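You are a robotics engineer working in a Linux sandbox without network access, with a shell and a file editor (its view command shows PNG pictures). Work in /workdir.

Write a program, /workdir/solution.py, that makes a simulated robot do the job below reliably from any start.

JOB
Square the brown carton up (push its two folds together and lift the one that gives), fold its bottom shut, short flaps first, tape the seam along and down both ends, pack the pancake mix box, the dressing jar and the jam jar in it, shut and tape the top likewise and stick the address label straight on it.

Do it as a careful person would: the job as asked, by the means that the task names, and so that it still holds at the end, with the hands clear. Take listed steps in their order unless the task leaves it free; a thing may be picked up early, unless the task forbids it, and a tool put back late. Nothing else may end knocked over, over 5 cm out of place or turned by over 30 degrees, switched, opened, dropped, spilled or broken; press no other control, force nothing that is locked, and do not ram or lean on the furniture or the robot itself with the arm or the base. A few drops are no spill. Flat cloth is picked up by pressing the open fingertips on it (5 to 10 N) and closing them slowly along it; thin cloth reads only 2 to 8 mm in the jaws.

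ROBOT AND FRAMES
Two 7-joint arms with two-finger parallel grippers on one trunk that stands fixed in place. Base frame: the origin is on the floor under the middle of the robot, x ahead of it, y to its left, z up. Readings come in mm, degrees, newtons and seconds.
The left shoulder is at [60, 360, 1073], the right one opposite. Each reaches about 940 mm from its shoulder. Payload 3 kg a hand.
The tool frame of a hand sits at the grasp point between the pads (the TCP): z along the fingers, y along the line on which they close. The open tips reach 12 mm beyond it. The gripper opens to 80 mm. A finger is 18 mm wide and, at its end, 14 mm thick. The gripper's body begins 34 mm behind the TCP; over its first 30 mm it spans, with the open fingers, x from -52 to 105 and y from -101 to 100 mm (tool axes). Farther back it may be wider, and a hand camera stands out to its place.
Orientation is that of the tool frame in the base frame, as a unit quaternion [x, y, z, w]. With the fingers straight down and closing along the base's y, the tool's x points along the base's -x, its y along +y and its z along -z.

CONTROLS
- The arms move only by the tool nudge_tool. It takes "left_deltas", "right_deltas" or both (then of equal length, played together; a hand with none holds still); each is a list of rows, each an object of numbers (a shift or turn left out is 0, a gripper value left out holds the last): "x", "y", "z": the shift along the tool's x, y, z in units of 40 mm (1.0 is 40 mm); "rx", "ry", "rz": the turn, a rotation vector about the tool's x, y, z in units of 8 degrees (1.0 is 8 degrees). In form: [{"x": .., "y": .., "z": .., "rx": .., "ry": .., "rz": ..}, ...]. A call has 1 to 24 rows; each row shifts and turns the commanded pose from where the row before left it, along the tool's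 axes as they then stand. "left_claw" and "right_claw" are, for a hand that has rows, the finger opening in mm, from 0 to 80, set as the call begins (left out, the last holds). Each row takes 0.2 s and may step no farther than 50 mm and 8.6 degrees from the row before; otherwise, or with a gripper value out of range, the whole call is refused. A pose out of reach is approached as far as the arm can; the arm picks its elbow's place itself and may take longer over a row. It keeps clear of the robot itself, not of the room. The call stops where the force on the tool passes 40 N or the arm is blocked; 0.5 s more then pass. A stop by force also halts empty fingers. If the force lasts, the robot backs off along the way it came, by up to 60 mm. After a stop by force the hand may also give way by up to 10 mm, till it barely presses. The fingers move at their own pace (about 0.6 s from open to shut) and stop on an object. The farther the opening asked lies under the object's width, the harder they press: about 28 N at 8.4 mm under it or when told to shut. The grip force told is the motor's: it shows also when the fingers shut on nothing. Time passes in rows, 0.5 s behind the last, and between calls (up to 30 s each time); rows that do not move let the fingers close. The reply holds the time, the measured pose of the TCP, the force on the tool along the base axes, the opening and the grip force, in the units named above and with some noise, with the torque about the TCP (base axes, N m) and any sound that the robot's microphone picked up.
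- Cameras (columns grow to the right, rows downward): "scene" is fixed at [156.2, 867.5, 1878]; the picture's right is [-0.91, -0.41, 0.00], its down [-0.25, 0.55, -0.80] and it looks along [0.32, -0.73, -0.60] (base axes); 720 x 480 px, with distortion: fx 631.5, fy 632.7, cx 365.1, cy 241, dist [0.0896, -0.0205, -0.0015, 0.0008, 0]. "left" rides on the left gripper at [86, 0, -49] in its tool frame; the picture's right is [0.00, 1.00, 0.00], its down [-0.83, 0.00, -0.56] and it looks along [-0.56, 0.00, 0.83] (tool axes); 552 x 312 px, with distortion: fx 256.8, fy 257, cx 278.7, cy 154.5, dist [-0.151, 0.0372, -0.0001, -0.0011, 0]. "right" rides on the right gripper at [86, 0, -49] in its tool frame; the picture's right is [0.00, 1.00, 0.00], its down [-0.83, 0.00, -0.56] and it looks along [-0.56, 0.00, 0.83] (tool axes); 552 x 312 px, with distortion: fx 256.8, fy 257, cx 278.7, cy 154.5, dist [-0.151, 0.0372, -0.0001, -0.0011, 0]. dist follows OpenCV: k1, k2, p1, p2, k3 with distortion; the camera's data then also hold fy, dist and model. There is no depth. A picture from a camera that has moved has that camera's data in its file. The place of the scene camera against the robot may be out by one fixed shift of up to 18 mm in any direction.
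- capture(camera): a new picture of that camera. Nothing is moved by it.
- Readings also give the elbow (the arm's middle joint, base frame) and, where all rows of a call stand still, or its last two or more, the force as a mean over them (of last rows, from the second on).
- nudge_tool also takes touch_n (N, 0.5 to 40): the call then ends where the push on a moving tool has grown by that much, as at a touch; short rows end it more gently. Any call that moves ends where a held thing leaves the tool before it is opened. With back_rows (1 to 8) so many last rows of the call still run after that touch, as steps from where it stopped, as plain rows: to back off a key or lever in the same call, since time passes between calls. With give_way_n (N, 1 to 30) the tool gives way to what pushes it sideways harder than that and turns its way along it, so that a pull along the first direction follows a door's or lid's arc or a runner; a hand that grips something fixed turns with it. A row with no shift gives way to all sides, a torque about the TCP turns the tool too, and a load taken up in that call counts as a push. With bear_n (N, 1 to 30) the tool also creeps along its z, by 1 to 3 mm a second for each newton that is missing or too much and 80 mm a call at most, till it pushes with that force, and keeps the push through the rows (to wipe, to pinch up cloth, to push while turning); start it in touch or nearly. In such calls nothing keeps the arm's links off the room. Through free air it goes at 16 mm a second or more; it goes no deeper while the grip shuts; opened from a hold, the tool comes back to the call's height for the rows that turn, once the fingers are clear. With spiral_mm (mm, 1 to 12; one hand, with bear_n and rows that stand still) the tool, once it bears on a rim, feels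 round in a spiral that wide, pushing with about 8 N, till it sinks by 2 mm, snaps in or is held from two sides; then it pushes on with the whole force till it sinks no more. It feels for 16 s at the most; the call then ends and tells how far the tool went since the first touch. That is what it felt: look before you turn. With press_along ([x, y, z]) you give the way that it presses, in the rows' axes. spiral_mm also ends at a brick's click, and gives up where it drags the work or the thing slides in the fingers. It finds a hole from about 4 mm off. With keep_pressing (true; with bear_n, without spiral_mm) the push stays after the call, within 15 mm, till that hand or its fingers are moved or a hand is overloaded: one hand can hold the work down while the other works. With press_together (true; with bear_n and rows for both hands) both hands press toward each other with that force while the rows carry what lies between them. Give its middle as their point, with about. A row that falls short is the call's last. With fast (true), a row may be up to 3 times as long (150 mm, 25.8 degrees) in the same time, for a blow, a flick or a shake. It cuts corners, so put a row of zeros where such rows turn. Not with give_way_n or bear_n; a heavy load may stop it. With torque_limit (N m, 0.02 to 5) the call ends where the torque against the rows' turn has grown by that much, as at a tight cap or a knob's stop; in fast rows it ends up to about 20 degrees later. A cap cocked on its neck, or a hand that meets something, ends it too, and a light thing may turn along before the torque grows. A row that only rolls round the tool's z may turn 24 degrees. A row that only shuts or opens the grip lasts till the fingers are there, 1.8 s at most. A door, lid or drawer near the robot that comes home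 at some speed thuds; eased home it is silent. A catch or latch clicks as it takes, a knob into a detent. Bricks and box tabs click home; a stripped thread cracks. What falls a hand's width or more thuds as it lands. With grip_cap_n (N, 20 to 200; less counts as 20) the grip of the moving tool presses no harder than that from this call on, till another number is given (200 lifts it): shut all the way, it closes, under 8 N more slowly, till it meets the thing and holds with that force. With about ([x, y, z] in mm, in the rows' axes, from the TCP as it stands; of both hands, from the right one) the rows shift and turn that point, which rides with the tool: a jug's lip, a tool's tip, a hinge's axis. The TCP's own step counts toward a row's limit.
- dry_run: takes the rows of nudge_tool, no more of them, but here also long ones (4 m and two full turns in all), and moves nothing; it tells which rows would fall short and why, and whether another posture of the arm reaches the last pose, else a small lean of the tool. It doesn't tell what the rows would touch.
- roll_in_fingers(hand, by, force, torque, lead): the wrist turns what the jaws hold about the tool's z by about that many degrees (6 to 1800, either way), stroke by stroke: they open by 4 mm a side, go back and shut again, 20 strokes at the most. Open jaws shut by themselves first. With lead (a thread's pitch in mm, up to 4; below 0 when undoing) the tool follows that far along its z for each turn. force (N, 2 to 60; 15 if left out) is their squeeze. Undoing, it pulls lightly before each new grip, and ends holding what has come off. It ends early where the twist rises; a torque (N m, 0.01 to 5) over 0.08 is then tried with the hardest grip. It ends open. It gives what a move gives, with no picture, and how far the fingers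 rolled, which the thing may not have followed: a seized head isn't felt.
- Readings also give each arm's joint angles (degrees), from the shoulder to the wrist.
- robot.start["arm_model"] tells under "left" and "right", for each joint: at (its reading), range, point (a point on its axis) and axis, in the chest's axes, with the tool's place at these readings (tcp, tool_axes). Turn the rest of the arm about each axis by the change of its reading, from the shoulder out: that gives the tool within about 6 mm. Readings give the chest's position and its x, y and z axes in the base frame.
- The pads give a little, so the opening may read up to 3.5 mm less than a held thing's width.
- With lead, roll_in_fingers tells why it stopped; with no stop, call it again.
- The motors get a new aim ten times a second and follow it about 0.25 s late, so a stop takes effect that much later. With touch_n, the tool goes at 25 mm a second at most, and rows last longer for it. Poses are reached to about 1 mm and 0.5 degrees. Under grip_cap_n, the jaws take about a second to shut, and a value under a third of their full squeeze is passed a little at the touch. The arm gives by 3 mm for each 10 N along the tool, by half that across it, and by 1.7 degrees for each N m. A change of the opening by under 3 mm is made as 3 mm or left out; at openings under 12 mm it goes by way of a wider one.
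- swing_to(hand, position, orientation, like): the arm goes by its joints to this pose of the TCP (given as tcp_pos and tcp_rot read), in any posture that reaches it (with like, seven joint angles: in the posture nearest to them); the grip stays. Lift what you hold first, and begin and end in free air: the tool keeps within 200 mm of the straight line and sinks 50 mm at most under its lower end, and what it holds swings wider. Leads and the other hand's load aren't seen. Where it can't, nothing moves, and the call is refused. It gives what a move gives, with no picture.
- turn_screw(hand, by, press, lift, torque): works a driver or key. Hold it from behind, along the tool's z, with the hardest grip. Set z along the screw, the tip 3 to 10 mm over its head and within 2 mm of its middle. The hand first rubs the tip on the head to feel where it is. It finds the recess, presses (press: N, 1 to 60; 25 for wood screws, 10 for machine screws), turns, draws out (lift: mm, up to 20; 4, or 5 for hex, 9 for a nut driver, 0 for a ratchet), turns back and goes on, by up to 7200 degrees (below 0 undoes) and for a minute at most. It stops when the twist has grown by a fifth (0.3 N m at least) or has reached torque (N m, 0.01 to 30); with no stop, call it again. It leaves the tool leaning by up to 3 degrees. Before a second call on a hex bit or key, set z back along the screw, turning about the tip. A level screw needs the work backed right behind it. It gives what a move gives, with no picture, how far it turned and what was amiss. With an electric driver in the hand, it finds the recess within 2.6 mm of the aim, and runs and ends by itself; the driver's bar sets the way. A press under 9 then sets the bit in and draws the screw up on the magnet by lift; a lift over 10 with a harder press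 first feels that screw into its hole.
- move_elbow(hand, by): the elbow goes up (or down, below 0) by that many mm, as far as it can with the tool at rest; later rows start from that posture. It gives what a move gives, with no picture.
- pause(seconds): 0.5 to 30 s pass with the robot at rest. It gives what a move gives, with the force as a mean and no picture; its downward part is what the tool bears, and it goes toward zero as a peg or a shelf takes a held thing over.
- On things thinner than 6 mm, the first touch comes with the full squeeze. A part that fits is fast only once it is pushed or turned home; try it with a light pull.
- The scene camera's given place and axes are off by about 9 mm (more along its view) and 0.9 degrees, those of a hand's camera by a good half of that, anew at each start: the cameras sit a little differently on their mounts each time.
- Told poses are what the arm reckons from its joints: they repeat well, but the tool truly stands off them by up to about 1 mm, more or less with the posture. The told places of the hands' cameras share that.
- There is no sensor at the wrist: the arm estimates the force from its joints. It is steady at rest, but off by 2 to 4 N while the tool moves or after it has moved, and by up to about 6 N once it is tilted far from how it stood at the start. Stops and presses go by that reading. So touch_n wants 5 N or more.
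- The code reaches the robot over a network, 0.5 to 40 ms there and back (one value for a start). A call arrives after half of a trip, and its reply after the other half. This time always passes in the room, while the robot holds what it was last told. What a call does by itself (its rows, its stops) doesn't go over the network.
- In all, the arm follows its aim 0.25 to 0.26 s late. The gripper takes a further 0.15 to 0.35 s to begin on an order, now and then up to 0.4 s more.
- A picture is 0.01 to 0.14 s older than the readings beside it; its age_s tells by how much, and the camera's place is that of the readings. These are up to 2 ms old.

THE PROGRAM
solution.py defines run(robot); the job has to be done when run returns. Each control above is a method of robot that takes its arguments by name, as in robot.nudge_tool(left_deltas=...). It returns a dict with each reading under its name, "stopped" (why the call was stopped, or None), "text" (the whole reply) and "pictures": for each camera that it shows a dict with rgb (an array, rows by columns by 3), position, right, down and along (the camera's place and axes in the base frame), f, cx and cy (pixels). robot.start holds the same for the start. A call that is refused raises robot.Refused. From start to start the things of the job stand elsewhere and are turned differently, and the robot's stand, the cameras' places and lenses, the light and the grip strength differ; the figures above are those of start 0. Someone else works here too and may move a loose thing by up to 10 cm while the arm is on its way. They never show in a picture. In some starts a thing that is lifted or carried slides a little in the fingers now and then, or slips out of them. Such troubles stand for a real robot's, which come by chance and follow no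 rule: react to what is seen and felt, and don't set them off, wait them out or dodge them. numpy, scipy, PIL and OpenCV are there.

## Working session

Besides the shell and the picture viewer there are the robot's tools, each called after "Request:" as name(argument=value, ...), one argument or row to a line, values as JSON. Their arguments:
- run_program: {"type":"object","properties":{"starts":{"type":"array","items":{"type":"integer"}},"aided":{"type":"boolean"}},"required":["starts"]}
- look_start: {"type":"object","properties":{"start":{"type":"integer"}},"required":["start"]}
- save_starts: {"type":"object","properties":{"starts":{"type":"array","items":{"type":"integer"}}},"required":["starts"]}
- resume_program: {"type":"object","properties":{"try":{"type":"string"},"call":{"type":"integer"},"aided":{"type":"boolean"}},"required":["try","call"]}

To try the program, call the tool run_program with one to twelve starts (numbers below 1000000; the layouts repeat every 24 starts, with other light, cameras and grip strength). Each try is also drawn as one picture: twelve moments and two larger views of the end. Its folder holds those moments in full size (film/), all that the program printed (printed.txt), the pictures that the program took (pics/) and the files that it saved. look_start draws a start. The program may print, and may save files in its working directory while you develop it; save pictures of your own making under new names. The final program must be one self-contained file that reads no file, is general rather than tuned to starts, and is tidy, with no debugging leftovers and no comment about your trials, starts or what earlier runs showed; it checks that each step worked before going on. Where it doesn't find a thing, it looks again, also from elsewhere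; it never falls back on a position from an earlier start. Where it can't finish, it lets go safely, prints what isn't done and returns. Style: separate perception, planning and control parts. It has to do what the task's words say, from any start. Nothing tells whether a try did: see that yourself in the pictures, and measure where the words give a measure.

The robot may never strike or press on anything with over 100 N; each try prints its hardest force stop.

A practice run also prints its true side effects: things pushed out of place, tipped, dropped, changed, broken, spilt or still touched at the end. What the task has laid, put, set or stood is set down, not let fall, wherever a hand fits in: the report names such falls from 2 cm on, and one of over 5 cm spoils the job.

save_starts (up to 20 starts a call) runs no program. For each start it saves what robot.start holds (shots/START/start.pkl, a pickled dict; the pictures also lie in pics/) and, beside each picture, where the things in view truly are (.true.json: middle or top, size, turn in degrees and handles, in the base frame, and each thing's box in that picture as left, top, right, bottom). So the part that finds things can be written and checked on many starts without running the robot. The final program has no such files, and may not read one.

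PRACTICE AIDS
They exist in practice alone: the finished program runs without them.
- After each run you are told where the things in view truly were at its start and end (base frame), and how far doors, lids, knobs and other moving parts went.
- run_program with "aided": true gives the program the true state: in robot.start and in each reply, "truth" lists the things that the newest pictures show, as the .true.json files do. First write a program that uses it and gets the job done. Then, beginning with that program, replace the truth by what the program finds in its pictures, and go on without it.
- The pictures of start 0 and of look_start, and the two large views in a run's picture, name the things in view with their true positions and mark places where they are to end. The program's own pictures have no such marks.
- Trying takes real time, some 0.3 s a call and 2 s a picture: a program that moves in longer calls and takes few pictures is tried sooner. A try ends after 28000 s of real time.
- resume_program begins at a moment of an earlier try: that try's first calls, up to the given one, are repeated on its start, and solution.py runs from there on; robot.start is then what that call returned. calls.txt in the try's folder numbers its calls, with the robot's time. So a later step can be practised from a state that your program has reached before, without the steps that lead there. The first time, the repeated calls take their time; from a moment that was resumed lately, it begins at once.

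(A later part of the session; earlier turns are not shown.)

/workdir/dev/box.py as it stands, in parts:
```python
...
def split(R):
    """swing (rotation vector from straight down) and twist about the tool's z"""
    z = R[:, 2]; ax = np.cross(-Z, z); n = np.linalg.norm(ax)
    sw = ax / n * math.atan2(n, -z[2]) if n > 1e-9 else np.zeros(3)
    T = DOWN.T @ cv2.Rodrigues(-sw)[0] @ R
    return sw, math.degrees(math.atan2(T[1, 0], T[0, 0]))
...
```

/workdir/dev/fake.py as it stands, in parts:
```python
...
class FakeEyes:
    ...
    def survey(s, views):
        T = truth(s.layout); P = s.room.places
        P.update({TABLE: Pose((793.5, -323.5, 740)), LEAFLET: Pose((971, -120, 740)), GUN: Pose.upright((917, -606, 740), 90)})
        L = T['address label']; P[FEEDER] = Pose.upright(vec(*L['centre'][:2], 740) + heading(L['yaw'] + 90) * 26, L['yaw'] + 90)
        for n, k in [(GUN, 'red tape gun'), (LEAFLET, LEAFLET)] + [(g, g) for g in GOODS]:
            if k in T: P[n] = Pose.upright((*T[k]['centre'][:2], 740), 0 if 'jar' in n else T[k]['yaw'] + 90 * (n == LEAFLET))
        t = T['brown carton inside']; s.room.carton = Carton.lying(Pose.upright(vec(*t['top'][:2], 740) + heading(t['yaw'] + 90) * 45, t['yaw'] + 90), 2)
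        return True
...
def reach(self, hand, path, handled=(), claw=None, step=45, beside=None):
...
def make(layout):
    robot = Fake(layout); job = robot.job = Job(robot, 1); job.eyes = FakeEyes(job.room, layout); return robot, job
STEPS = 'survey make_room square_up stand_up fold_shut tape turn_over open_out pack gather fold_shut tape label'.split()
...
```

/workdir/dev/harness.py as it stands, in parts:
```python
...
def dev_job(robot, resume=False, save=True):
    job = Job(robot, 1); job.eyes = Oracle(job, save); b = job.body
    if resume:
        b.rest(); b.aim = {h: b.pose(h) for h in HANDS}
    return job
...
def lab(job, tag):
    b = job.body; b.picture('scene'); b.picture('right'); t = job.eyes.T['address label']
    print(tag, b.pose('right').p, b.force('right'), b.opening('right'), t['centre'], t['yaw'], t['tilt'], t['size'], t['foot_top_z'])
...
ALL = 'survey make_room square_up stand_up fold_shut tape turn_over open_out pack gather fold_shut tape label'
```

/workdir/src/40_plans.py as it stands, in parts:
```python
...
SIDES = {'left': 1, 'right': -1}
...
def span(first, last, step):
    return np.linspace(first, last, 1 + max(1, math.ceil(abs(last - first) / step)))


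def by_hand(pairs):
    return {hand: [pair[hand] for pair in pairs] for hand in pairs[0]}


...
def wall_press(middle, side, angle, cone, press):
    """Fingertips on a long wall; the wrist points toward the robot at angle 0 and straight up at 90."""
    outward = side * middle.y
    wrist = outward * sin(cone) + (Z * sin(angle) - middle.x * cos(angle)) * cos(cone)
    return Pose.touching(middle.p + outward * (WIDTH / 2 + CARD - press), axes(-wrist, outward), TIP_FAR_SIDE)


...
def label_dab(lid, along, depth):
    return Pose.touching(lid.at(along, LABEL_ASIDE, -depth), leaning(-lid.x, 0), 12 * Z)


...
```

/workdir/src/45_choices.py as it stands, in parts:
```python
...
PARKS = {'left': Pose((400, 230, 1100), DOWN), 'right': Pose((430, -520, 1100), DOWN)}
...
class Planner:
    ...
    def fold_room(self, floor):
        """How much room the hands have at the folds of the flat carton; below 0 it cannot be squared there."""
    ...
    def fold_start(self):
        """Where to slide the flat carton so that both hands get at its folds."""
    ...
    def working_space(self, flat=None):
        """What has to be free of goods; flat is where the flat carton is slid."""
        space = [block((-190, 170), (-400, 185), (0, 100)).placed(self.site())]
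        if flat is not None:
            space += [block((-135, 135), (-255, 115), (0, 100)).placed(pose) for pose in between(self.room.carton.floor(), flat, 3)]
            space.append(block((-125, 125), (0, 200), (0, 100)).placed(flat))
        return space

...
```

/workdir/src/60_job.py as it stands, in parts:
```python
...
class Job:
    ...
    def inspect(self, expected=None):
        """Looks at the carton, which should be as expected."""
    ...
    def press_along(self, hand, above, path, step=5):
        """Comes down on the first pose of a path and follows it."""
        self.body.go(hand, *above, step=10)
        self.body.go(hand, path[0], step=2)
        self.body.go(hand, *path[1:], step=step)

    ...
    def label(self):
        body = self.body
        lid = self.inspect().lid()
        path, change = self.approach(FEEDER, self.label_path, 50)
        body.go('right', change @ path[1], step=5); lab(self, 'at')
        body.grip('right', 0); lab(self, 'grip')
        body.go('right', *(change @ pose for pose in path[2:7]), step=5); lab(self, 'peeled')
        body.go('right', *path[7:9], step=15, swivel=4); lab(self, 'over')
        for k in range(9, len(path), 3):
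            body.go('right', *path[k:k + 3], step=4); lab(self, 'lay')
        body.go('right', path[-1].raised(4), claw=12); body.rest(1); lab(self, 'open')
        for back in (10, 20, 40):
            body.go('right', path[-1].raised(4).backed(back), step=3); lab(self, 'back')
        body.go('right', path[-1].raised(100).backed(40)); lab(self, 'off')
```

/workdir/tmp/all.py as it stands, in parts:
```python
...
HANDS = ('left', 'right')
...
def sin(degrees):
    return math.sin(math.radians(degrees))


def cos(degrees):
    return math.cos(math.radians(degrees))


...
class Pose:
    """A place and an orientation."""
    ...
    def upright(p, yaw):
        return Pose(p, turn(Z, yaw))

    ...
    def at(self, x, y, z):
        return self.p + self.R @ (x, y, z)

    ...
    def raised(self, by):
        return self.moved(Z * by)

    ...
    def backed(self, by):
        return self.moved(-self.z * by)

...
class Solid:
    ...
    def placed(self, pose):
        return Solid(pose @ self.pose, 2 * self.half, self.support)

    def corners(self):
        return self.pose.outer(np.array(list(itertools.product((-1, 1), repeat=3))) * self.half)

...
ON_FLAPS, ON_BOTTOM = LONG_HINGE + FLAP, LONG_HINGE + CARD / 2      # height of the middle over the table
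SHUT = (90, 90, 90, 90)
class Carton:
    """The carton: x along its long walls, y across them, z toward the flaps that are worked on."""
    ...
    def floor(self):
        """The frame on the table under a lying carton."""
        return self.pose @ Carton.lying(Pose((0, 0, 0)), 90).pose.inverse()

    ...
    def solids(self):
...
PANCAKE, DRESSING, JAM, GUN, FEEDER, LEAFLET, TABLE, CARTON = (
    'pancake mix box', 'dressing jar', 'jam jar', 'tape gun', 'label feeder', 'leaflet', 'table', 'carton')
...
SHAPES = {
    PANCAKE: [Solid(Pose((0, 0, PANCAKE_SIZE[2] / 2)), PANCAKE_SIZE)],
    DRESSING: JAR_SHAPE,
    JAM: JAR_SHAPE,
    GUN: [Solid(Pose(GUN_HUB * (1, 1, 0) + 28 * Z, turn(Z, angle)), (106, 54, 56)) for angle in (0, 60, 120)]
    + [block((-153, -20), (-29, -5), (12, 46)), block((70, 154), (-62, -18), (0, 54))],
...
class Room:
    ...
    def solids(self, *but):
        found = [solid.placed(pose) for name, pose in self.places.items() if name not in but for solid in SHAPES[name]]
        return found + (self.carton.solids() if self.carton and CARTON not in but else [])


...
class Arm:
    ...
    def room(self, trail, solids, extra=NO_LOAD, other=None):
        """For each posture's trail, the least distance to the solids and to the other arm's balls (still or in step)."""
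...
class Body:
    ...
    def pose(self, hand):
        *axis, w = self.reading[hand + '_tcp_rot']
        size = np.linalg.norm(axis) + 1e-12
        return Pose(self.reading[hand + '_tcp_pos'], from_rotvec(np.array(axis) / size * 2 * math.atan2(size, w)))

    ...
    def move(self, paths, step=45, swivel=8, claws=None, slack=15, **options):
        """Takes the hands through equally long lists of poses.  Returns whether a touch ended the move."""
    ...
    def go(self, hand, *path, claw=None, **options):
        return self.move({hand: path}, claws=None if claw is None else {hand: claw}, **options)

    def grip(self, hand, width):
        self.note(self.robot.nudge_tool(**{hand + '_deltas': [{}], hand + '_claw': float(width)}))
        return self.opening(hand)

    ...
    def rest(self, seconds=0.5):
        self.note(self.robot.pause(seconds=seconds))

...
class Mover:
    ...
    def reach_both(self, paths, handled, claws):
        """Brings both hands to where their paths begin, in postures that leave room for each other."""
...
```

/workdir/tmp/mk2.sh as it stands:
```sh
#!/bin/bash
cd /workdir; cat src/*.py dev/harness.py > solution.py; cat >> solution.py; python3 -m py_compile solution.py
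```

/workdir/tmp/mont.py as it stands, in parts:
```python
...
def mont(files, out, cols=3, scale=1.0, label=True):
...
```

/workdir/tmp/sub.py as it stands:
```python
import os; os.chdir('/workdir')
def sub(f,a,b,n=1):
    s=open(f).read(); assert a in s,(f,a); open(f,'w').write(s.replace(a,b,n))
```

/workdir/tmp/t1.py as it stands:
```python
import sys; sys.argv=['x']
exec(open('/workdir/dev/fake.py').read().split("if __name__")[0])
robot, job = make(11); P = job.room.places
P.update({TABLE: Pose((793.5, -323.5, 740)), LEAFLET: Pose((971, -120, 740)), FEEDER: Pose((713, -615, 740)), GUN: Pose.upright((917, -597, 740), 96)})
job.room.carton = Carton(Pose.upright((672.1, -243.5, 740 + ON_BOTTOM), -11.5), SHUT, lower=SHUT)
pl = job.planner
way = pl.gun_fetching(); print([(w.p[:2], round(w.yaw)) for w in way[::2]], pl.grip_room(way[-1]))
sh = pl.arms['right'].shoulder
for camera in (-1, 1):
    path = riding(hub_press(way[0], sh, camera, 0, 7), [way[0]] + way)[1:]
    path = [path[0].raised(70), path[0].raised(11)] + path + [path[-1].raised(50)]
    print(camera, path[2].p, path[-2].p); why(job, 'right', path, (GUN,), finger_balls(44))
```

Request:
resume_program(
  try="061_start11",
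  call=803,
  aided=true,
)

```text
start 11: the program crashed; ended at 1215 s after 30 calls; force stops 0; side effects: none; picture: runs/062_start11/film.png
truly, at the start (base frame, mm): brown carton middle [707.0, -255.0, 742.0], turned -90.0 degrees; pancake mix box middle [578.0, 11.0, 761.0], turned 94.0 degrees; brown carton inside top [662.0, -255.0, 818.0], turned -90.0 degrees; dressing jar middle [779.0, -50.0, 772.0], turned 37.0 degrees; jam jar middle [723.0, 80.0, 772.0], turned -146.0 degrees; address label middle [687.0, -615.0, 815.0], turned -90.0 degrees; brown carton back bottom flap middle [618.0, -405.0, 751.0], turned to 0.0 degrees (shut 90.0, open 0.0); brown carton right bottom flap middle [622.0, -435.0, 744.0], turned to -0.0 degrees (shut 90.0, open 0.0); brown carton front bottom flap middle [618.0, -255.0, 742.0], turned to 0.0 degrees (shut 90.0, open 0.0); brown carton left bottom flap middle [622.0, -225.0, 748.0], turned to 0.0 degrees (shut 90.0, open 0.0); brown carton back wall middle [707.0, -405.0, 751.0], turned to 178.0 degrees (shut 90.0, open 0.0); brown carton right wall middle [707.0, -435.0, 744.0], turned to 2.0 degrees (shut 90.0, open 0.0); brown carton left wall middle [707.0, -225.0, 748.0], turned to 2.0 degrees (shut 90.0, open 0.0)
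truly, at the end (base frame, mm): brown carton middle [659.0, -317.0, 792.0], turned 169.0 degrees; address label middle [666.0, -277.0, 845.0], turned -101.0 degrees; brown carton front top flap middle [666.0, -280.0, 843.0], turned to 90.1 degrees (shut 90.0, open 0.0); brown carton back top flap middle [681.0, -204.0, 843.0], turned to 90.0 degrees (shut 90.0, open 0.0); brown carton right top flap middle [606.0, -229.0, 839.0], turned to 89.8 degrees (shut 90.0, open 0.0); brown carton left top flap middle [741.0, -255.0, 839.0], turned to 89.8 degrees (shut 90.0, open 0.0); brown carton right wall middle [568.0, -221.0, 792.0], turned to 89.7 degrees (shut 90.0, open 0.0); brown carton back wall middle [688.0, -167.0, 792.0], turned to 90.3 degrees (shut 90.0, open 0.0); brown carton left wall middle [778.0, -262.0, 792.0], turned to 89.7 degrees (shut 90.0, open 0.0); brown carton right bottom flap middle [606.0, -229.0, 745.0], turned to 89.7 degrees (shut 90.0, open 0.0); leaflet middle [971.0, -120.0, 885.0], turned -90.0 degrees; label feeder middle [713.0, -615.0, 777.0], turned -90.0 degrees; red tape gun middle [918.0, -595.0, 769.0], turned 96.0 degrees
truly, parts that move: brown carton back bottom flap turns from 90 (shut) to 0 (open) degrees: 0 at the start, 0 to 0 on the way, 0 at the end; brown carton right bottom flap turns from 90 (shut) to 0 (open) degrees: -0 at the start, -0 to 89.7 on the way, 89.7 at the end; brown carton front bottom flap turns from 90 (shut) to 0 (open) degrees: 0 at the start, 0 to 0 on the way, 0 at the end; brown carton left bottom flap turns from 90 (shut) to 0 (open) degrees: 0 at the start, 0 to 0 on the way, 0 at the end; brown carton back wall turns from 90 (shut) to 0 (open) degrees: 178 at the start, 90.2 to 178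 on the way, 90.3 at the end; brown carton right wall turns from 90 (shut) to 0 (open) degrees: 2 at the start, 2 to 89.8 on the way, 89.7 at the end; brown carton left wall turns from 90 (shut) to 0 (open) degrees: 2 at the start, 2 to 89.8 on the way, 89.7 at the end; brown carton right top flap turns from 90 (shut) to 0 (open) degrees: 89.7 at the start, 89.7 to 90 on the way, 89.8 at the end
[-5.2 -1.5 12.5] 0
[-6.7  1.6 15.3] 0
[-8.   1.8 17. ] 0
[-6.7  2.3 15.4] 0
[-7.3  0.6 17.4] 0
[-6.9 -0.4 18. ] 0
[-4.1  1.  20.2] 0
dabbed [ 665.2 -277.7  954.3] [ 0.  -0.5  0.7] 24.3 [666.0, -277.0, 845.0] -101.0 0 [76.0, 114.0, 0.0] [845.0, 845.0]
Traceback (most recent call last):
  File "solution.py", line 1590, in run
    job.mover.reach_both({h: [apart[h].raised(110), apart[h]] + t[h] for h in HANDS}, (CARTON,), {'left': 0, 'right': 60})
    ~~~~~~~~~~~~~~~~~~~~^^^^^^^^^^^^^^^^^^^^^^^^^^^^^^^^^^^^^^^^^^^^^^^^^^^^^^^^^^^^^^^^^^^^^^^^^^^^^^^^^^^^^^^^^^^^^^^^^^
  File "solution.py", line 1119, in reach_both
    self.reach('right', paths['right'], handled, claws['right'], beside=left.sweep(likely, paths['left']))
    ~~~~~~~~~~^^^^^^^^^^^^^^^^^^^^^^^^^^^^^^^^^^^^^^^^^^^^^^^^^^^^^^^^^^^^^^^^^^^^^^^^^^^^^^^^^^^^^^^^^^^^
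  File "solution.py", line 1108, in reach
    raise Trouble('the %s hand finds no way there' % hand)
<run_path>.Trouble: the right hand finds no way there
```

```bash
cd /workdir && tail -1 runs/062*/calls.txt; tmp/mk2.sh <<'E'
def run(robot):
    job = dev_job(robot, True); b = job.body; P = job.room.places
    P.update({TABLE: Pose((793.5, -323.5, 740)), LEAFLET: Pose((971, -120, 740)), FEEDER: Pose((713, -615, 740)), GUN: Pose.upright((917, -597, 740), 96)})
    job.room.carton = c = Carton(Pose.upright((673.5, -242, 740 + ON_BOTTOM), -11), SHUT, lower=SHUT)
    def sq(a, press):
        m = Pose(c.pose.at(108, 0, -52) + (-c.pose.x * cos(a + 22) + Z * sin(a + 22)) * 205, c.pose.R)
        return {h: wall_press(m, SIDES[h], 80, 55, press) for h in HANDS}
    t = by_hand([sq(a, 8) for a in span(0, 62, 6)])
    apart = sq(0, -30)
    job.mover.reach_both({h: [apart[h].raised(110), apart[h]] + t[h] for h in HANDS}, (CARTON,), {'left': 0, 'right': 0})
    b.move(by_hand([apart]), step=25); b.move(by_hand([sq(0, -4)]), step=10); b.move(t, step=5, swivel=3); b.rest(2); lab(job, 'tilted')
    print(job.eyes.T['brown carton'])
E
```

```text
833 1215.1 s nudge_tool
```

Request:
resume_program(
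  try="062_start11",
  call=831,
  aided=true,
)

```text
start 11: the program crashed; ended at 1215 s after 1 calls; force stops 0; side effects: none; picture: runs/063_start11/film.png
truly, at the start (base frame, mm): brown carton middle [707.0, -255.0, 742.0], turned -90.0 degrees; pancake mix box middle [578.0, 11.0, 761.0], turned 94.0 degrees; brown carton inside top [662.0, -255.0, 818.0], turned -90.0 degrees; dressing jar middle [779.0, -50.0, 772.0], turned 37.0 degrees; jam jar middle [723.0, 80.0, 772.0], turned -146.0 degrees; address label middle [687.0, -615.0, 815.0], turned -90.0 degrees; brown carton back bottom flap middle [618.0, -405.0, 751.0], turned to 0.0 degrees (shut 90.0, open 0.0); brown carton right bottom flap middle [622.0, -435.0, 744.0], turned to -0.0 degrees (shut 90.0, open 0.0); brown carton front bottom flap middle [618.0, -255.0, 742.0], turned to 0.0 degrees (shut 90.0, open 0.0); brown carton left bottom flap middle [622.0, -225.0, 748.0], turned to 0.0 degrees (shut 90.0, open 0.0); brown carton back wall middle [707.0, -405.0, 751.0], turned to 178.0 degrees (shut 90.0, open 0.0); brown carton right wall middle [707.0, -435.0, 744.0], turned to 2.0 degrees (shut 90.0, open 0.0); brown carton left wall middle [707.0, -225.0, 748.0], turned to 2.0 degrees (shut 90.0, open 0.0)
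truly, at the end (base frame, mm): brown carton middle [659.0, -317.0, 792.0], turned 169.0 degrees; address label middle [666.0, -277.0, 845.0], turned -101.0 degrees; brown carton front top flap middle [666.0, -280.0, 843.0], turned to 90.1 degrees (shut 90.0, open 0.0); brown carton back top flap middle [681.0, -204.0, 843.0], turned to 90.0 degrees (shut 90.0, open 0.0); brown carton right top flap middle [606.0, -229.0, 839.0], turned to 89.8 degrees (shut 90.0, open 0.0); brown carton left top flap middle [741.0, -255.0, 839.0], turned to 89.8 degrees (shut 90.0, open 0.0); brown carton right wall middle [568.0, -221.0, 792.0], turned to 89.7 degrees (shut 90.0, open 0.0); brown carton back wall middle [688.0, -167.0, 792.0], turned to 90.3 degrees (shut 90.0, open 0.0); brown carton left wall middle [778.0, -262.0, 792.0], turned to 89.7 degrees (shut 90.0, open 0.0); leaflet middle [971.0, -120.0, 885.0], turned -90.0 degrees; label feeder middle [713.0, -615.0, 777.0], turned -90.0 degrees; red tape gun middle [918.0, -595.0, 769.0], turned 96.0 degrees
truly, parts that move: brown carton back bottom flap turns from 90 (shut) to 0 (open) degrees: 0 at the start, 0 to 0 on the way, 0 at the end; brown carton right bottom flap turns from 90 (shut) to 0 (open) degrees: -0 at the start, -0 to -0 on the way, -0 at the end; brown carton front bottom flap turns from 90 (shut) to 0 (open) degrees: 0 at the start, 0 to 0 on the way, 0 at the end; brown carton left bottom flap turns from 90 (shut) to 0 (open) degrees: 0 at the start, 0 to 0 on the way, 0 at the end; brown carton back wall turns from 90 (shut) to 0 (open) degrees: 178 at the start, 90.2 to 178 on the way, 90.3 at the end; brown carton right wall turns from 90 (shut) to 0 (open) degrees: 2 at the start, 2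 to 89.8 on the way, 89.7 at the end; brown carton left wall turns from 90 (shut) to 0 (open) degrees: 2 at the start, 2 to 89.8 on the way, 89.7 at the end; brown carton right top flap turns from 90 (shut) to 0 (open) degrees: 89.8 at the start, 89.8 to 89.8 on the way, 89.8 at the end
Traceback (most recent call last):
  File "solution.py", line 1586, in run
    job.mover.reach_both({h: [apart[h].raised(110), apart[h]] + t[h] for h in HANDS}, (CARTON,), {'left': 0, 'right': 0})
    ~~~~~~~~~~~~~~~~~~~~^^^^^^^^^^^^^^^^^^^^^^^^^^^^^^^^^^^^^^^^^^^^^^^^^^^^^^^^^^^^^^^^^^^^^^^^^^^^^^^^^^^^^^^^^^^^^^^^^
  File "solution.py", line 1117, in reach_both
    raise Trouble('the left hand cannot reach there')
<run_path>.Trouble: the left hand cannot reach there
```

```bash
cd /workdir && cat > tmp/body.py <<'E'
    P = job.room.places; b = job.body
    P.update({TABLE: Pose((793.5, -323.5, 740)), LEAFLET: Pose((971, -120, 740)), FEEDER: Pose((713, -615, 740)), GUN: Pose.upright((917, -597, 740), 96)})
    job.room.carton = c = Carton(Pose.upright((673.5, -242, 740 + ON_BOTTOM), -11), SHUT, lower=SHUT)
    def sq(a, press):
        m = Pose(c.pose.at(108, 0, -52) + (-c.pose.x * cos(a + 25) + Z * sin(a + 25)) * 190, c.pose.R)
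        return {h: wall_press(m, SIDES[h], 85, 45, press) for h in HANDS}
    t = by_hand([sq(a, 8) for a in span(0, 60, 6)])
    apart = sq(0, -30)
    job.mover.reach('right', [PARKS['right']])
    for h in HANDS: job.mover.reach(h, [apart[h].raised(110), apart[h]] + t[h], (CARTON,), 0)
    b.move(by_hand([apart]), step=25); b.move(by_hand([sq(0, -4)]), step=10); b.move(t, step=5, swivel=3); b.rest(2); lab(job, 'tilted')
E
(cat <<'E'
import sys; sys.argv=['x']
exec(open('/workdir/dev/fake.py').read().split("if __name__")[0])
robot, job = make(11)
if 1:
E
cat tmp/body.py; echo "print(robot.gap, robot.margin, robot.room)") > tmp/t1.py; OMP_NUM_THREADS=1 python3 tmp/t1.py 2>&1 | tail; (echo "def run(robot):
    job = dev_job(robot, True)"; cat tmp/body.py; echo "    print(job.eyes.T['brown carton'])") | tmp/mk2.sh
```

```text
   q [  38.   37.   -6.   93.   66.   48. -115.] arm 387 margin 62 j2 at 1/2 []
   q [  16.   38.   22.   95.   47.   38. -108.] arm 387 margin 61 j2 at 1/2 []
Traceback (most recent call last):
  File "/workdir/tmp/t1.py", line 14, in <module>
    for h in HANDS: job.mover.reach(h, [apart[h].raised(110), apart[h]] + t[h], (CARTON,), 0)
                    ~~~~~~~~~~~~~~~^^^^^^^^^^^^^^^^^^^^^^^^^^^^^^^^^^^^^^^^^^^^^^^^^^^^^^^^^^
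  File "<string>", line 86, in reach
  File "/workdir/tmp/all.py", line 1108, in reach
    raise Trouble('the %s hand finds no way there' % hand)
Trouble: the left hand finds no way there
```

```bash
cd /workdir && OMP_NUM_THREADS=1 python3 tmp/t1.py 2>&1 | head -5
```

```text
  no way left [ 620.  137. 1056.] -> [ 634. -109.  933.] other gap 386.55426735181305
   q [ -6.  49.  49.  97.  15.  29. -90.] arm 387 margin -99 j4 at 14/16 []
   q [-24.  89.  84.  93. -62.  45. -47.] arm 387 margin -99 j4 at 15/16 []
   q [  58.   41.  -32.   92.   80.   58. -118.] arm 385 margin -99 j4 at 15/16 []
   q [  27.   37.    8.   94.   57.   43. -112.] arm 387 margin 62 j2 at 1/2 []
```

```bash
cd /workdir && sed -i 's/c.pose.at(108, 0, -52)/c.pose.at(108 - a * 1.6, 0, -52)/' tmp/body.py; (cat <<'E'
import sys; sys.argv=['x']
exec(open('/workdir/dev/fake.py').read().split("if __name__")[0])
robot, job = make(11)
if 1:
E
cat tmp/body.py; echo "print(robot.gap, robot.margin, robot.room)") > tmp/t1.py; OMP_NUM_THREADS=1 python3 tmp/t1.py 2>&1 | head -5; (echo "def run(robot):
    job = dev_job(robot, True)"; cat tmp/body.py; echo "    print(job.eyes.T['brown carton'])") | tmp/mk2.sh
```

```text
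160.98278369608386 {'left': (42, 2), 'right': (20, 4)} {'left': (39, 'table'), 'right': (39, 'table')}
```

Request:
resume_program(
  try="062_start11",
  call=831,
  aided=true,
)

```text
start 11: the program ran to its end; ended at 1241 s after 16 calls; force stops 0; side effects: food carton is still touched; food carton back is still touched; picture: runs/064_start11/film.png
truly, at the start (base frame, mm): brown carton middle [707.0, -255.0, 742.0], turned -90.0 degrees; pancake mix box middle [578.0, 11.0, 761.0], turned 94.0 degrees; brown carton inside top [662.0, -255.0, 818.0], turned -90.0 degrees; dressing jar middle [779.0, -50.0, 772.0], turned 37.0 degrees; jam jar middle [723.0, 80.0, 772.0], turned -146.0 degrees; address label middle [687.0, -615.0, 815.0], turned -90.0 degrees; brown carton back bottom flap middle [618.0, -405.0, 751.0], turned to 0.0 degrees (shut 90.0, open 0.0); brown carton right bottom flap middle [622.0, -435.0, 744.0], turned to -0.0 degrees (shut 90.0, open 0.0); brown carton front bottom flap middle [618.0, -255.0, 742.0], turned to 0.0 degrees (shut 90.0, open 0.0); brown carton left bottom flap middle [622.0, -225.0, 748.0], turned to 0.0 degrees (shut 90.0, open 0.0); brown carton back wall middle [707.0, -405.0, 751.0], turned to 178.0 degrees (shut 90.0, open 0.0); brown carton right wall middle [707.0, -435.0, 744.0], turned to 2.0 degrees (shut 90.0, open 0.0); brown carton left wall middle [707.0, -225.0, 748.0], turned to 2.0 degrees (shut 90.0, open 0.0)
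truly, at the end (base frame, mm): brown carton middle [670.0, -319.0, 855.0], turned 169.0 degrees; brown carton inside top [650.0, -237.0, 827.0], turned 169.0 degrees; address label middle [719.0, -287.0, 887.0], turned -101.0 degrees; brown carton back wall middle [700.0, -168.0, 854.0], turned to 90.3 degrees (shut 90.0, open 0.0); brown carton back top flap middle [732.0, -214.0, 885.0], turned to 90.0 degrees (shut 90.0, open 0.0); brown carton front top flap middle [717.0, -289.0, 885.0], turned to 90.1 degrees (shut 90.0, open 0.0); brown carton right top flap middle [680.0, -243.0, 938.0], turned to 89.8 degrees (shut 90.0, open 0.0); brown carton right wall middle [621.0, -231.0, 939.0], turned to 89.7 degrees (shut 90.0, open 0.0); brown carton front bottom flap middle [638.0, -274.0, 824.0], turned to 90.0 degrees (shut 90.0, open 0.0); brown carton back bottom flap middle [653.0, -198.0, 824.0], turned to 89.9 degrees (shut 90.0, open 0.0); leaflet middle [971.0, -120.0, 885.0], turned -90.0 degrees; label feeder middle [713.0, -615.0, 777.0], turned -90.0 degrees; red tape gun middle [918.0, -595.0, 769.0], turned 96.0 degrees
truly, parts that move: brown carton back bottom flap turns from 90 (shut) to 0 (open) degrees: 0 at the start, 0 to 89.9 on the way, 89.9 at the end; brown carton right bottom flap turns from 90 (shut) to 0 (open) degrees: -0 at the start, -0 to -0 on the way, -0 at the end; brown carton front bottom flap turns from 90 (shut) to 0 (open) degrees: 0 at the start, 0 to 90 on the way, 90 at the end; brown carton left bottom flap turns from 90 (shut) to 0 (open) degrees: 0 at the start, 0 to 0 on the way, 0 at the end; brown carton back wall turns from 90 (shut) to 0 (open) degrees: 178 at the start, 90.3 to 178 on the way, 90.3 at the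 end; brown carton right wall turns from 90 (shut) to 0 (open) degrees: 2 at the start, 2 to 89.7 on the way, 89.7 at the end; brown carton left wall turns from 90 (shut) to 0 (open) degrees: 2 at the start, 2 to 89.7 on the way, 89.7 at the end; brown carton front top flap turns from 90 (shut) to 0 (open) degrees: 90.1 at the start, 90.1 to 90.1 on the way, 90.1 at the end
tilted [ 653.2 -332.6  930.5] [ -3.3 -13.6  -2. ] 0.0 [719.0, -287.0, 887.0] -101.0 52 [76.0, 114.0, 0.0] [841.0, 932.0]
{'name': 'brown carton', 'centre': [670.0, -319.0, 855.0], 'size': [210.0, 101.0, 4.0], 'yaw': 169.0, 'tilt': 90, 'foot_top_z': [741.0, 969.0]}
```

```bash
cd /workdir
python3 - <<'E'
exec(open('/workdir/tmp/sub.py').read())
f='/workdir/src/60_job.py'
s=open(f).read()
a=s.index("        body.go('right', change @ path[1], step=5); lab")
s=s[:a]+'''        body.go('right', change @ path[1], step=5)
        body.grip('right', 0)
        body.go('right', *(change @ pose for pose in path[2:7]), step=5)
        body.go('right', *path[7:9], step=15, swivel=4)
        body.go('right', *path[9:], step=4)
        body.go('right', path[-1].raised(4), claw=12)
        body.rest(1)
        body.go('right', path[-1].raised(4).backed(40), step=3)
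        body.go('right', path[-1].raised(70).backed(40))
        self.press_label(lid)

    def press_label(self, lid):
        stops = span(48, -48, 16)
        self.mover.reach('right', [label_dab(lid, stops[0], -50), label_dab(lid, stops[-1], 0)], (CARTON,), 24)
        for along in stops:
            self.press_along('right', [label_dab(lid, along, -8)], [label_dab(lid, along, depth) for depth in (5, 5, -8)])
        self.body.go('right', label_dab(lid, stops[-1], -80))
        self.inspect()

'''
open(f,'w').write(s)
E
(time OMP_NUM_THREADS=1 python3 dev/fake.py -q 0 1 2 3 5 7 8 9 10 12 > tmp/f1.txt 2>&1 &  OMP_NUM_THREADS=1 python3 dev/fake.py -q 14 15 16 17 18 19 20 21 22 23 > tmp/f2.txt 2>&1; wait); cat tmp/f1.txt tmp/f2.txt | grep -v "fold_shut t.* gap  *-\?[0-9] " | grep -v "square_up t.*(-1, 'table')" | cut -c1-230
```

```text
0 make_room TROUBLE the right hand cannot reach there [('make_room', 1244), ('clear', 1228), ('carry', 1208), ('approach', 1187), ('<lambda>', 1228), ('shifting', 916), ('best', 829)]
1 turn_over t 493 n237 cpu  4 swings 1 gap 175 (19, 4) (14, 1) (-5, 'panca') (23, 'table')
1 pack      t 619 n303 cpu  3 swings 0 gap  -8 (27, 4) (18, 4) (391, 'panca') (5, 'jam j')
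1 tape      t 917 n430 cpu  2 swings 0 gap -30 (28, 4) (16, 4) (66, 'jam j') (3, 'tape ')
1 label     t1002 n478 cpu  2 swings 1 gap 262 (28, 4) (5, 6) (417, 'table') (28, 'table')
2 tape      t 453 n204 cpu  8 swings 0 gap -17 (27, 4) (11, 4) (91, 'dress') (11, 'label')
2 turn_over t 512 n227 cpu  2 swings 0 gap 175 (20, 4) (15, 1) (-29, 'dress') (23, 'table')
2 pack TROUBLE the right hand cannot reach there [('pack', 1234), ('carry', 1208), ('approach', 1187), ('<lambda>', 1234), ('packing', 935), ('best', 829)]
3 tape      t 469 n221 cpu 10 swings 0 gap   4 (27, 4) (11, 4) (120, 'panca') (5, 'label')
3 turn_over t 528 n244 cpu  2 swings 0 gap 175 (27, 4) (17, 1) (-3, 'panca') (23, 'table')
3 tape      t 982 n446 cpu  6 swings 0 gap  18 (19, 3) (11, 4) (66, 'jam j') (-8, 'tape ')
3 label     t1070 n496 cpu  3 swings 2 gap 237 (19, 3) (5, 5) (417, 'table') (23, 'table')
5 make_room TROUBLE the right hand cannot reach there [('make_room', 1244), ('clear', 1228), ('carry', 1208), ('approach', 1187), ('<lambda>', 1228), ('shifting', 916), ('best', 829)]
7 make_room TROUBLE the right hand cannot reach there [('make_room', 1244), ('clear', 1228), ('carry', 1208), ('approach', 1187), ('<lambda>', 1228), ('shifting', 916), ('best', 829)]
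8 make_room TROUBLE the right hand cannot reach there [('make_room', 1244), ('clear', 1228), ('carry', 1208), ('approach', 1187), ('<lambda>', 1228), ('shifting', 916), ('best', 829)]
9 turn_over TROUBLE the left hand cannot reach there [('turn_over', 1340), ('reach_both', 1117)]
10 tape      t 408 n183 cpu  4 swings 0 gap -13 (28, 4) (11, 4) (101, 'jam j') (-7, 'tape ')
10 turn_over t 468 n208 cpu  4 swings 1 gap 175 (27, 2) (14, 1) (-8, 'panca') (23, 'table')
10 tape TROUBLE the tape gun is not to be seen [('tape', 1427), ('take_gun', 1395), ('slide_gun', 1387), ('find', 1164)]
12 make_room TROUBLE the right hand cannot reach there [('make_room', 1244), ('clear', 1228), ('carry', 1208), ('approach', 1187), ('<lambda>', 1228), ('shifting', 916), ('best', 829)]
14 turn_over t 488 n213 cpu  4 swings 1 gap 175 (28, 2) (20, 2) (-1, 'panca') (23, 'table')
14 pack TROUBLE the right hand cannot reach there [('pack', 1234), ('carry', 1208), ('approach', 1187), ('<lambda>', 1234), ('packing', 935), ('best', 829)]
  no way right [ 411. -387. 1080.] -> [ 831. -576.  879.] other gap 543.0868438384773
   q [-15.  66.  -2.  43.   2.  72. -91.] arm 492 margin 1 j4 at 4/5 ['label feeder 9 step 4 ball 20']
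   q [-21.  66.  12.  42. -12.  72. -87.] arm 506 margin 0 j4 at 4/5 ['label feeder 9 step 4 ball 20']
   q [ -7.  67. -20.  42.  19.  73. -96.] arm 476 margin -0 j4 at 4/5 ['label feeder 9 step 4 ball 20']
   q [-15.  66.  -2.  43.   2.  72. -91.] arm 492 margin 13 j4 at 0/2 []
   q [-21.  66.  12.  42. -12.  72. -87.] arm 506 margin 12 j4 at 0/2 []
   q [ -7.  67. -20.  42.  19.  73. -96.] arm 476 margin 12 j4 at 0/2 []
15 tape TROUBLE the right hand finds no way there [('tape', 1454), ('return_gun', 1410), ('reach', 86), ('reach', 1108)]
16 make_room TROUBLE the right hand cannot reach there [('make_room', 1244), ('clear', 1228), ('carry', 1208), ('approach', 1187), ('<lambda>', 1228), ('shifting', 916), ('best', 829)]
17 turn_over TROUBLE the left hand cannot reach there [('turn_over', 1340), ('reach_both', 1117)]
18 tape      t 468 n220 cpu  5 swings 0 gap   7 (27, 4) (11, 4) (115, 'jam j') (12, 'tape ')
18 pack      t 650 n310 cpu  4 swings 0 gap -25 (27, 4) (24, 2) (384, 'panca') (5, 'jam j')
18 label     t1069 n494 cpu  2 swings 2 gap 235 (29, 4) (8, 5) (417, 'table') (31, 'label')
19 tape      t 464 n207 cpu 16 swings 0 gap   6 (27, 4) (11, 4) (91, 'jam j') (4, 'label')
19 turn_over t 525 n232 cpu  4 swings 1 gap 175 (19, 4) (14, 1) (-29, 'jam j') (23, 'table')
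19 tape TROUBLE there is no room to take the tape gun [('tape', 1427), ('take_gun', 1395), ('slide_gun', 1382), ('approach', 1187), ('<lambda>', 1382), ('gun_fetching', 971)]
20 make_room TROUBLE the right hand cannot reach there [('make_room', 1244), ('clear', 1228), ('carry', 1208), ('approach', 1187), ('<lambda>', 1228), ('shifting', 916), ('best', 829)]
  no way left [ 400.  230. 1100.] -> [ 632. -125.  865.] other gap 190.68331723248008
   q [ 84.  77. -75.  78.  84.  75. 110.] arm 149 margin 8 j7 at 5/38 ['table -1 step 29 ball 18', 'jam jar -3 step 30 ball 25']
   q [ 80.  67. -62.  79.  70.  66. 111.] arm 151 margin 7 j7 at 5/38 ['table -1 step 29 ball 18', 'jam jar -3 step 30 ball 25']
   q [ 85.  84. -82.  78.  92.  80. 110.] arm 152 margin 7 j2 at 5/38 ['table -1 step 29 ball 18', 'jam jar -3 step 30 ball 25']
   q [  -7.   81.   77.   78.  -77.   70. -188.] arm 191 margin 18 j2 at 0/2 []
   q [  -3.   70.   65.   79.  -62.   61. -191.] arm 191 margin 18 j7 at 0/2 []
   q [   3.   61.   52.   80.  -47.   53. -196.] arm 191 margin 13 j7 at 0/2 []
21 square_up TROUBLE the left hand finds no way there [('square_up', 1261), ('reach', 86), ('reach', 1108)]
22 tape      t 446 n215 cpu  4 swings 0 gap -15 (27, 4) (11, 4) (114, 'panca') (12, 'tape ')
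22 turn_over t 506 n240 cpu  4 swings 1 gap 175 (27, 4) (14, 1) (-3, 'panca') (23, 'table')
22 tape TROUBLE the tape gun is not to be seen [('tape', 1427), ('take_gun', 1395), ('slide_gun', 1387), ('find', 1164)]
23 turn_over t 511 n227 cpu  3 swings 1 gap 175 (27, 4) (14, 1) (-6, 'panca') (23, 'table')
23 pack      t 629 n292 cpu  1 swings 0 gap  -6 (28, 4) (24, 2) (376, 'jam j') (12, 'dress')
real	1m47.749s
user	1m46.515s
sys	0m0.167s
```

```bash
cd /workdir && cat > dev/plot.py <<'E'
def draw(job, extra=(), label='', S=0.42):
    im = np.full((int(640 * S), int(1120 * S), 3), 255, np.uint8)
    px = lambda p: (int((230 - p[1]) * S), int((1090 - p[0]) * S))
    def poly(sol, col, th=1):
        pts = np.array([px(p) for p in sol.corners()], np.int32); cv2.polylines(im, [cv2.convexHull(pts)], True, col, th, cv2.LINE_AA)
    cols = {TABLE: (120, 120, 120), GUN: (0, 0, 255), FEEDER: (0, 0, 0), LEAFLET: (200, 0, 200), PANCAKE: (0, 190, 230), DRESSING: (0, 160, 0), JAM: (0, 0, 160)}
    for n, P in job.room.places.items():
        for s in SHAPES[n][:1 if n == TABLE else 9]: poly(s.placed(P), cols[n])
    if job.room.carton:
        for s in job.room.carton.solids(): poly(s, (30, 90, 150))
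    for s in extra: poly(s, (255, 150, 0))
    for y in (360, -360): cv2.circle(im, px((60, y)), int(800 * S), (200, 200, 200), 1)
    cv2.putText(im, str(label), (4, 14), 0, 0.5, (0, 0, 0), 1); return im
E
cat > tmp/t1.py <<'E'
import sys; sys.argv=['x']
exec(open('/workdir/dev/fake.py').read().split("if __name__")[0]); exec(open('/workdir/dev/plot.py').read())
sys.path.insert(0,'/workdir/tmp'); from mont import mont
ims=[]
for L in [0,1,2,3,5,7,8,9,10,12,14,15,16,17,18,19,20,21,22,23]:
    robot, job = make(L); job.eyes.survey(None); pl=job.planner
    fl=job.room.carton.floor()
    try: goal = fl if pl.fold_room(fl) >= 4 else pl.fold_start()
    except Trouble: goal=None
    ims.append(draw(job, pl.working_space(goal), L))
mont(ims,'/workdir/tmp/m.png',4)
E
OMP_NUM_THREADS=1 python3 tmp/t1.py
```

```text
(no output)
```

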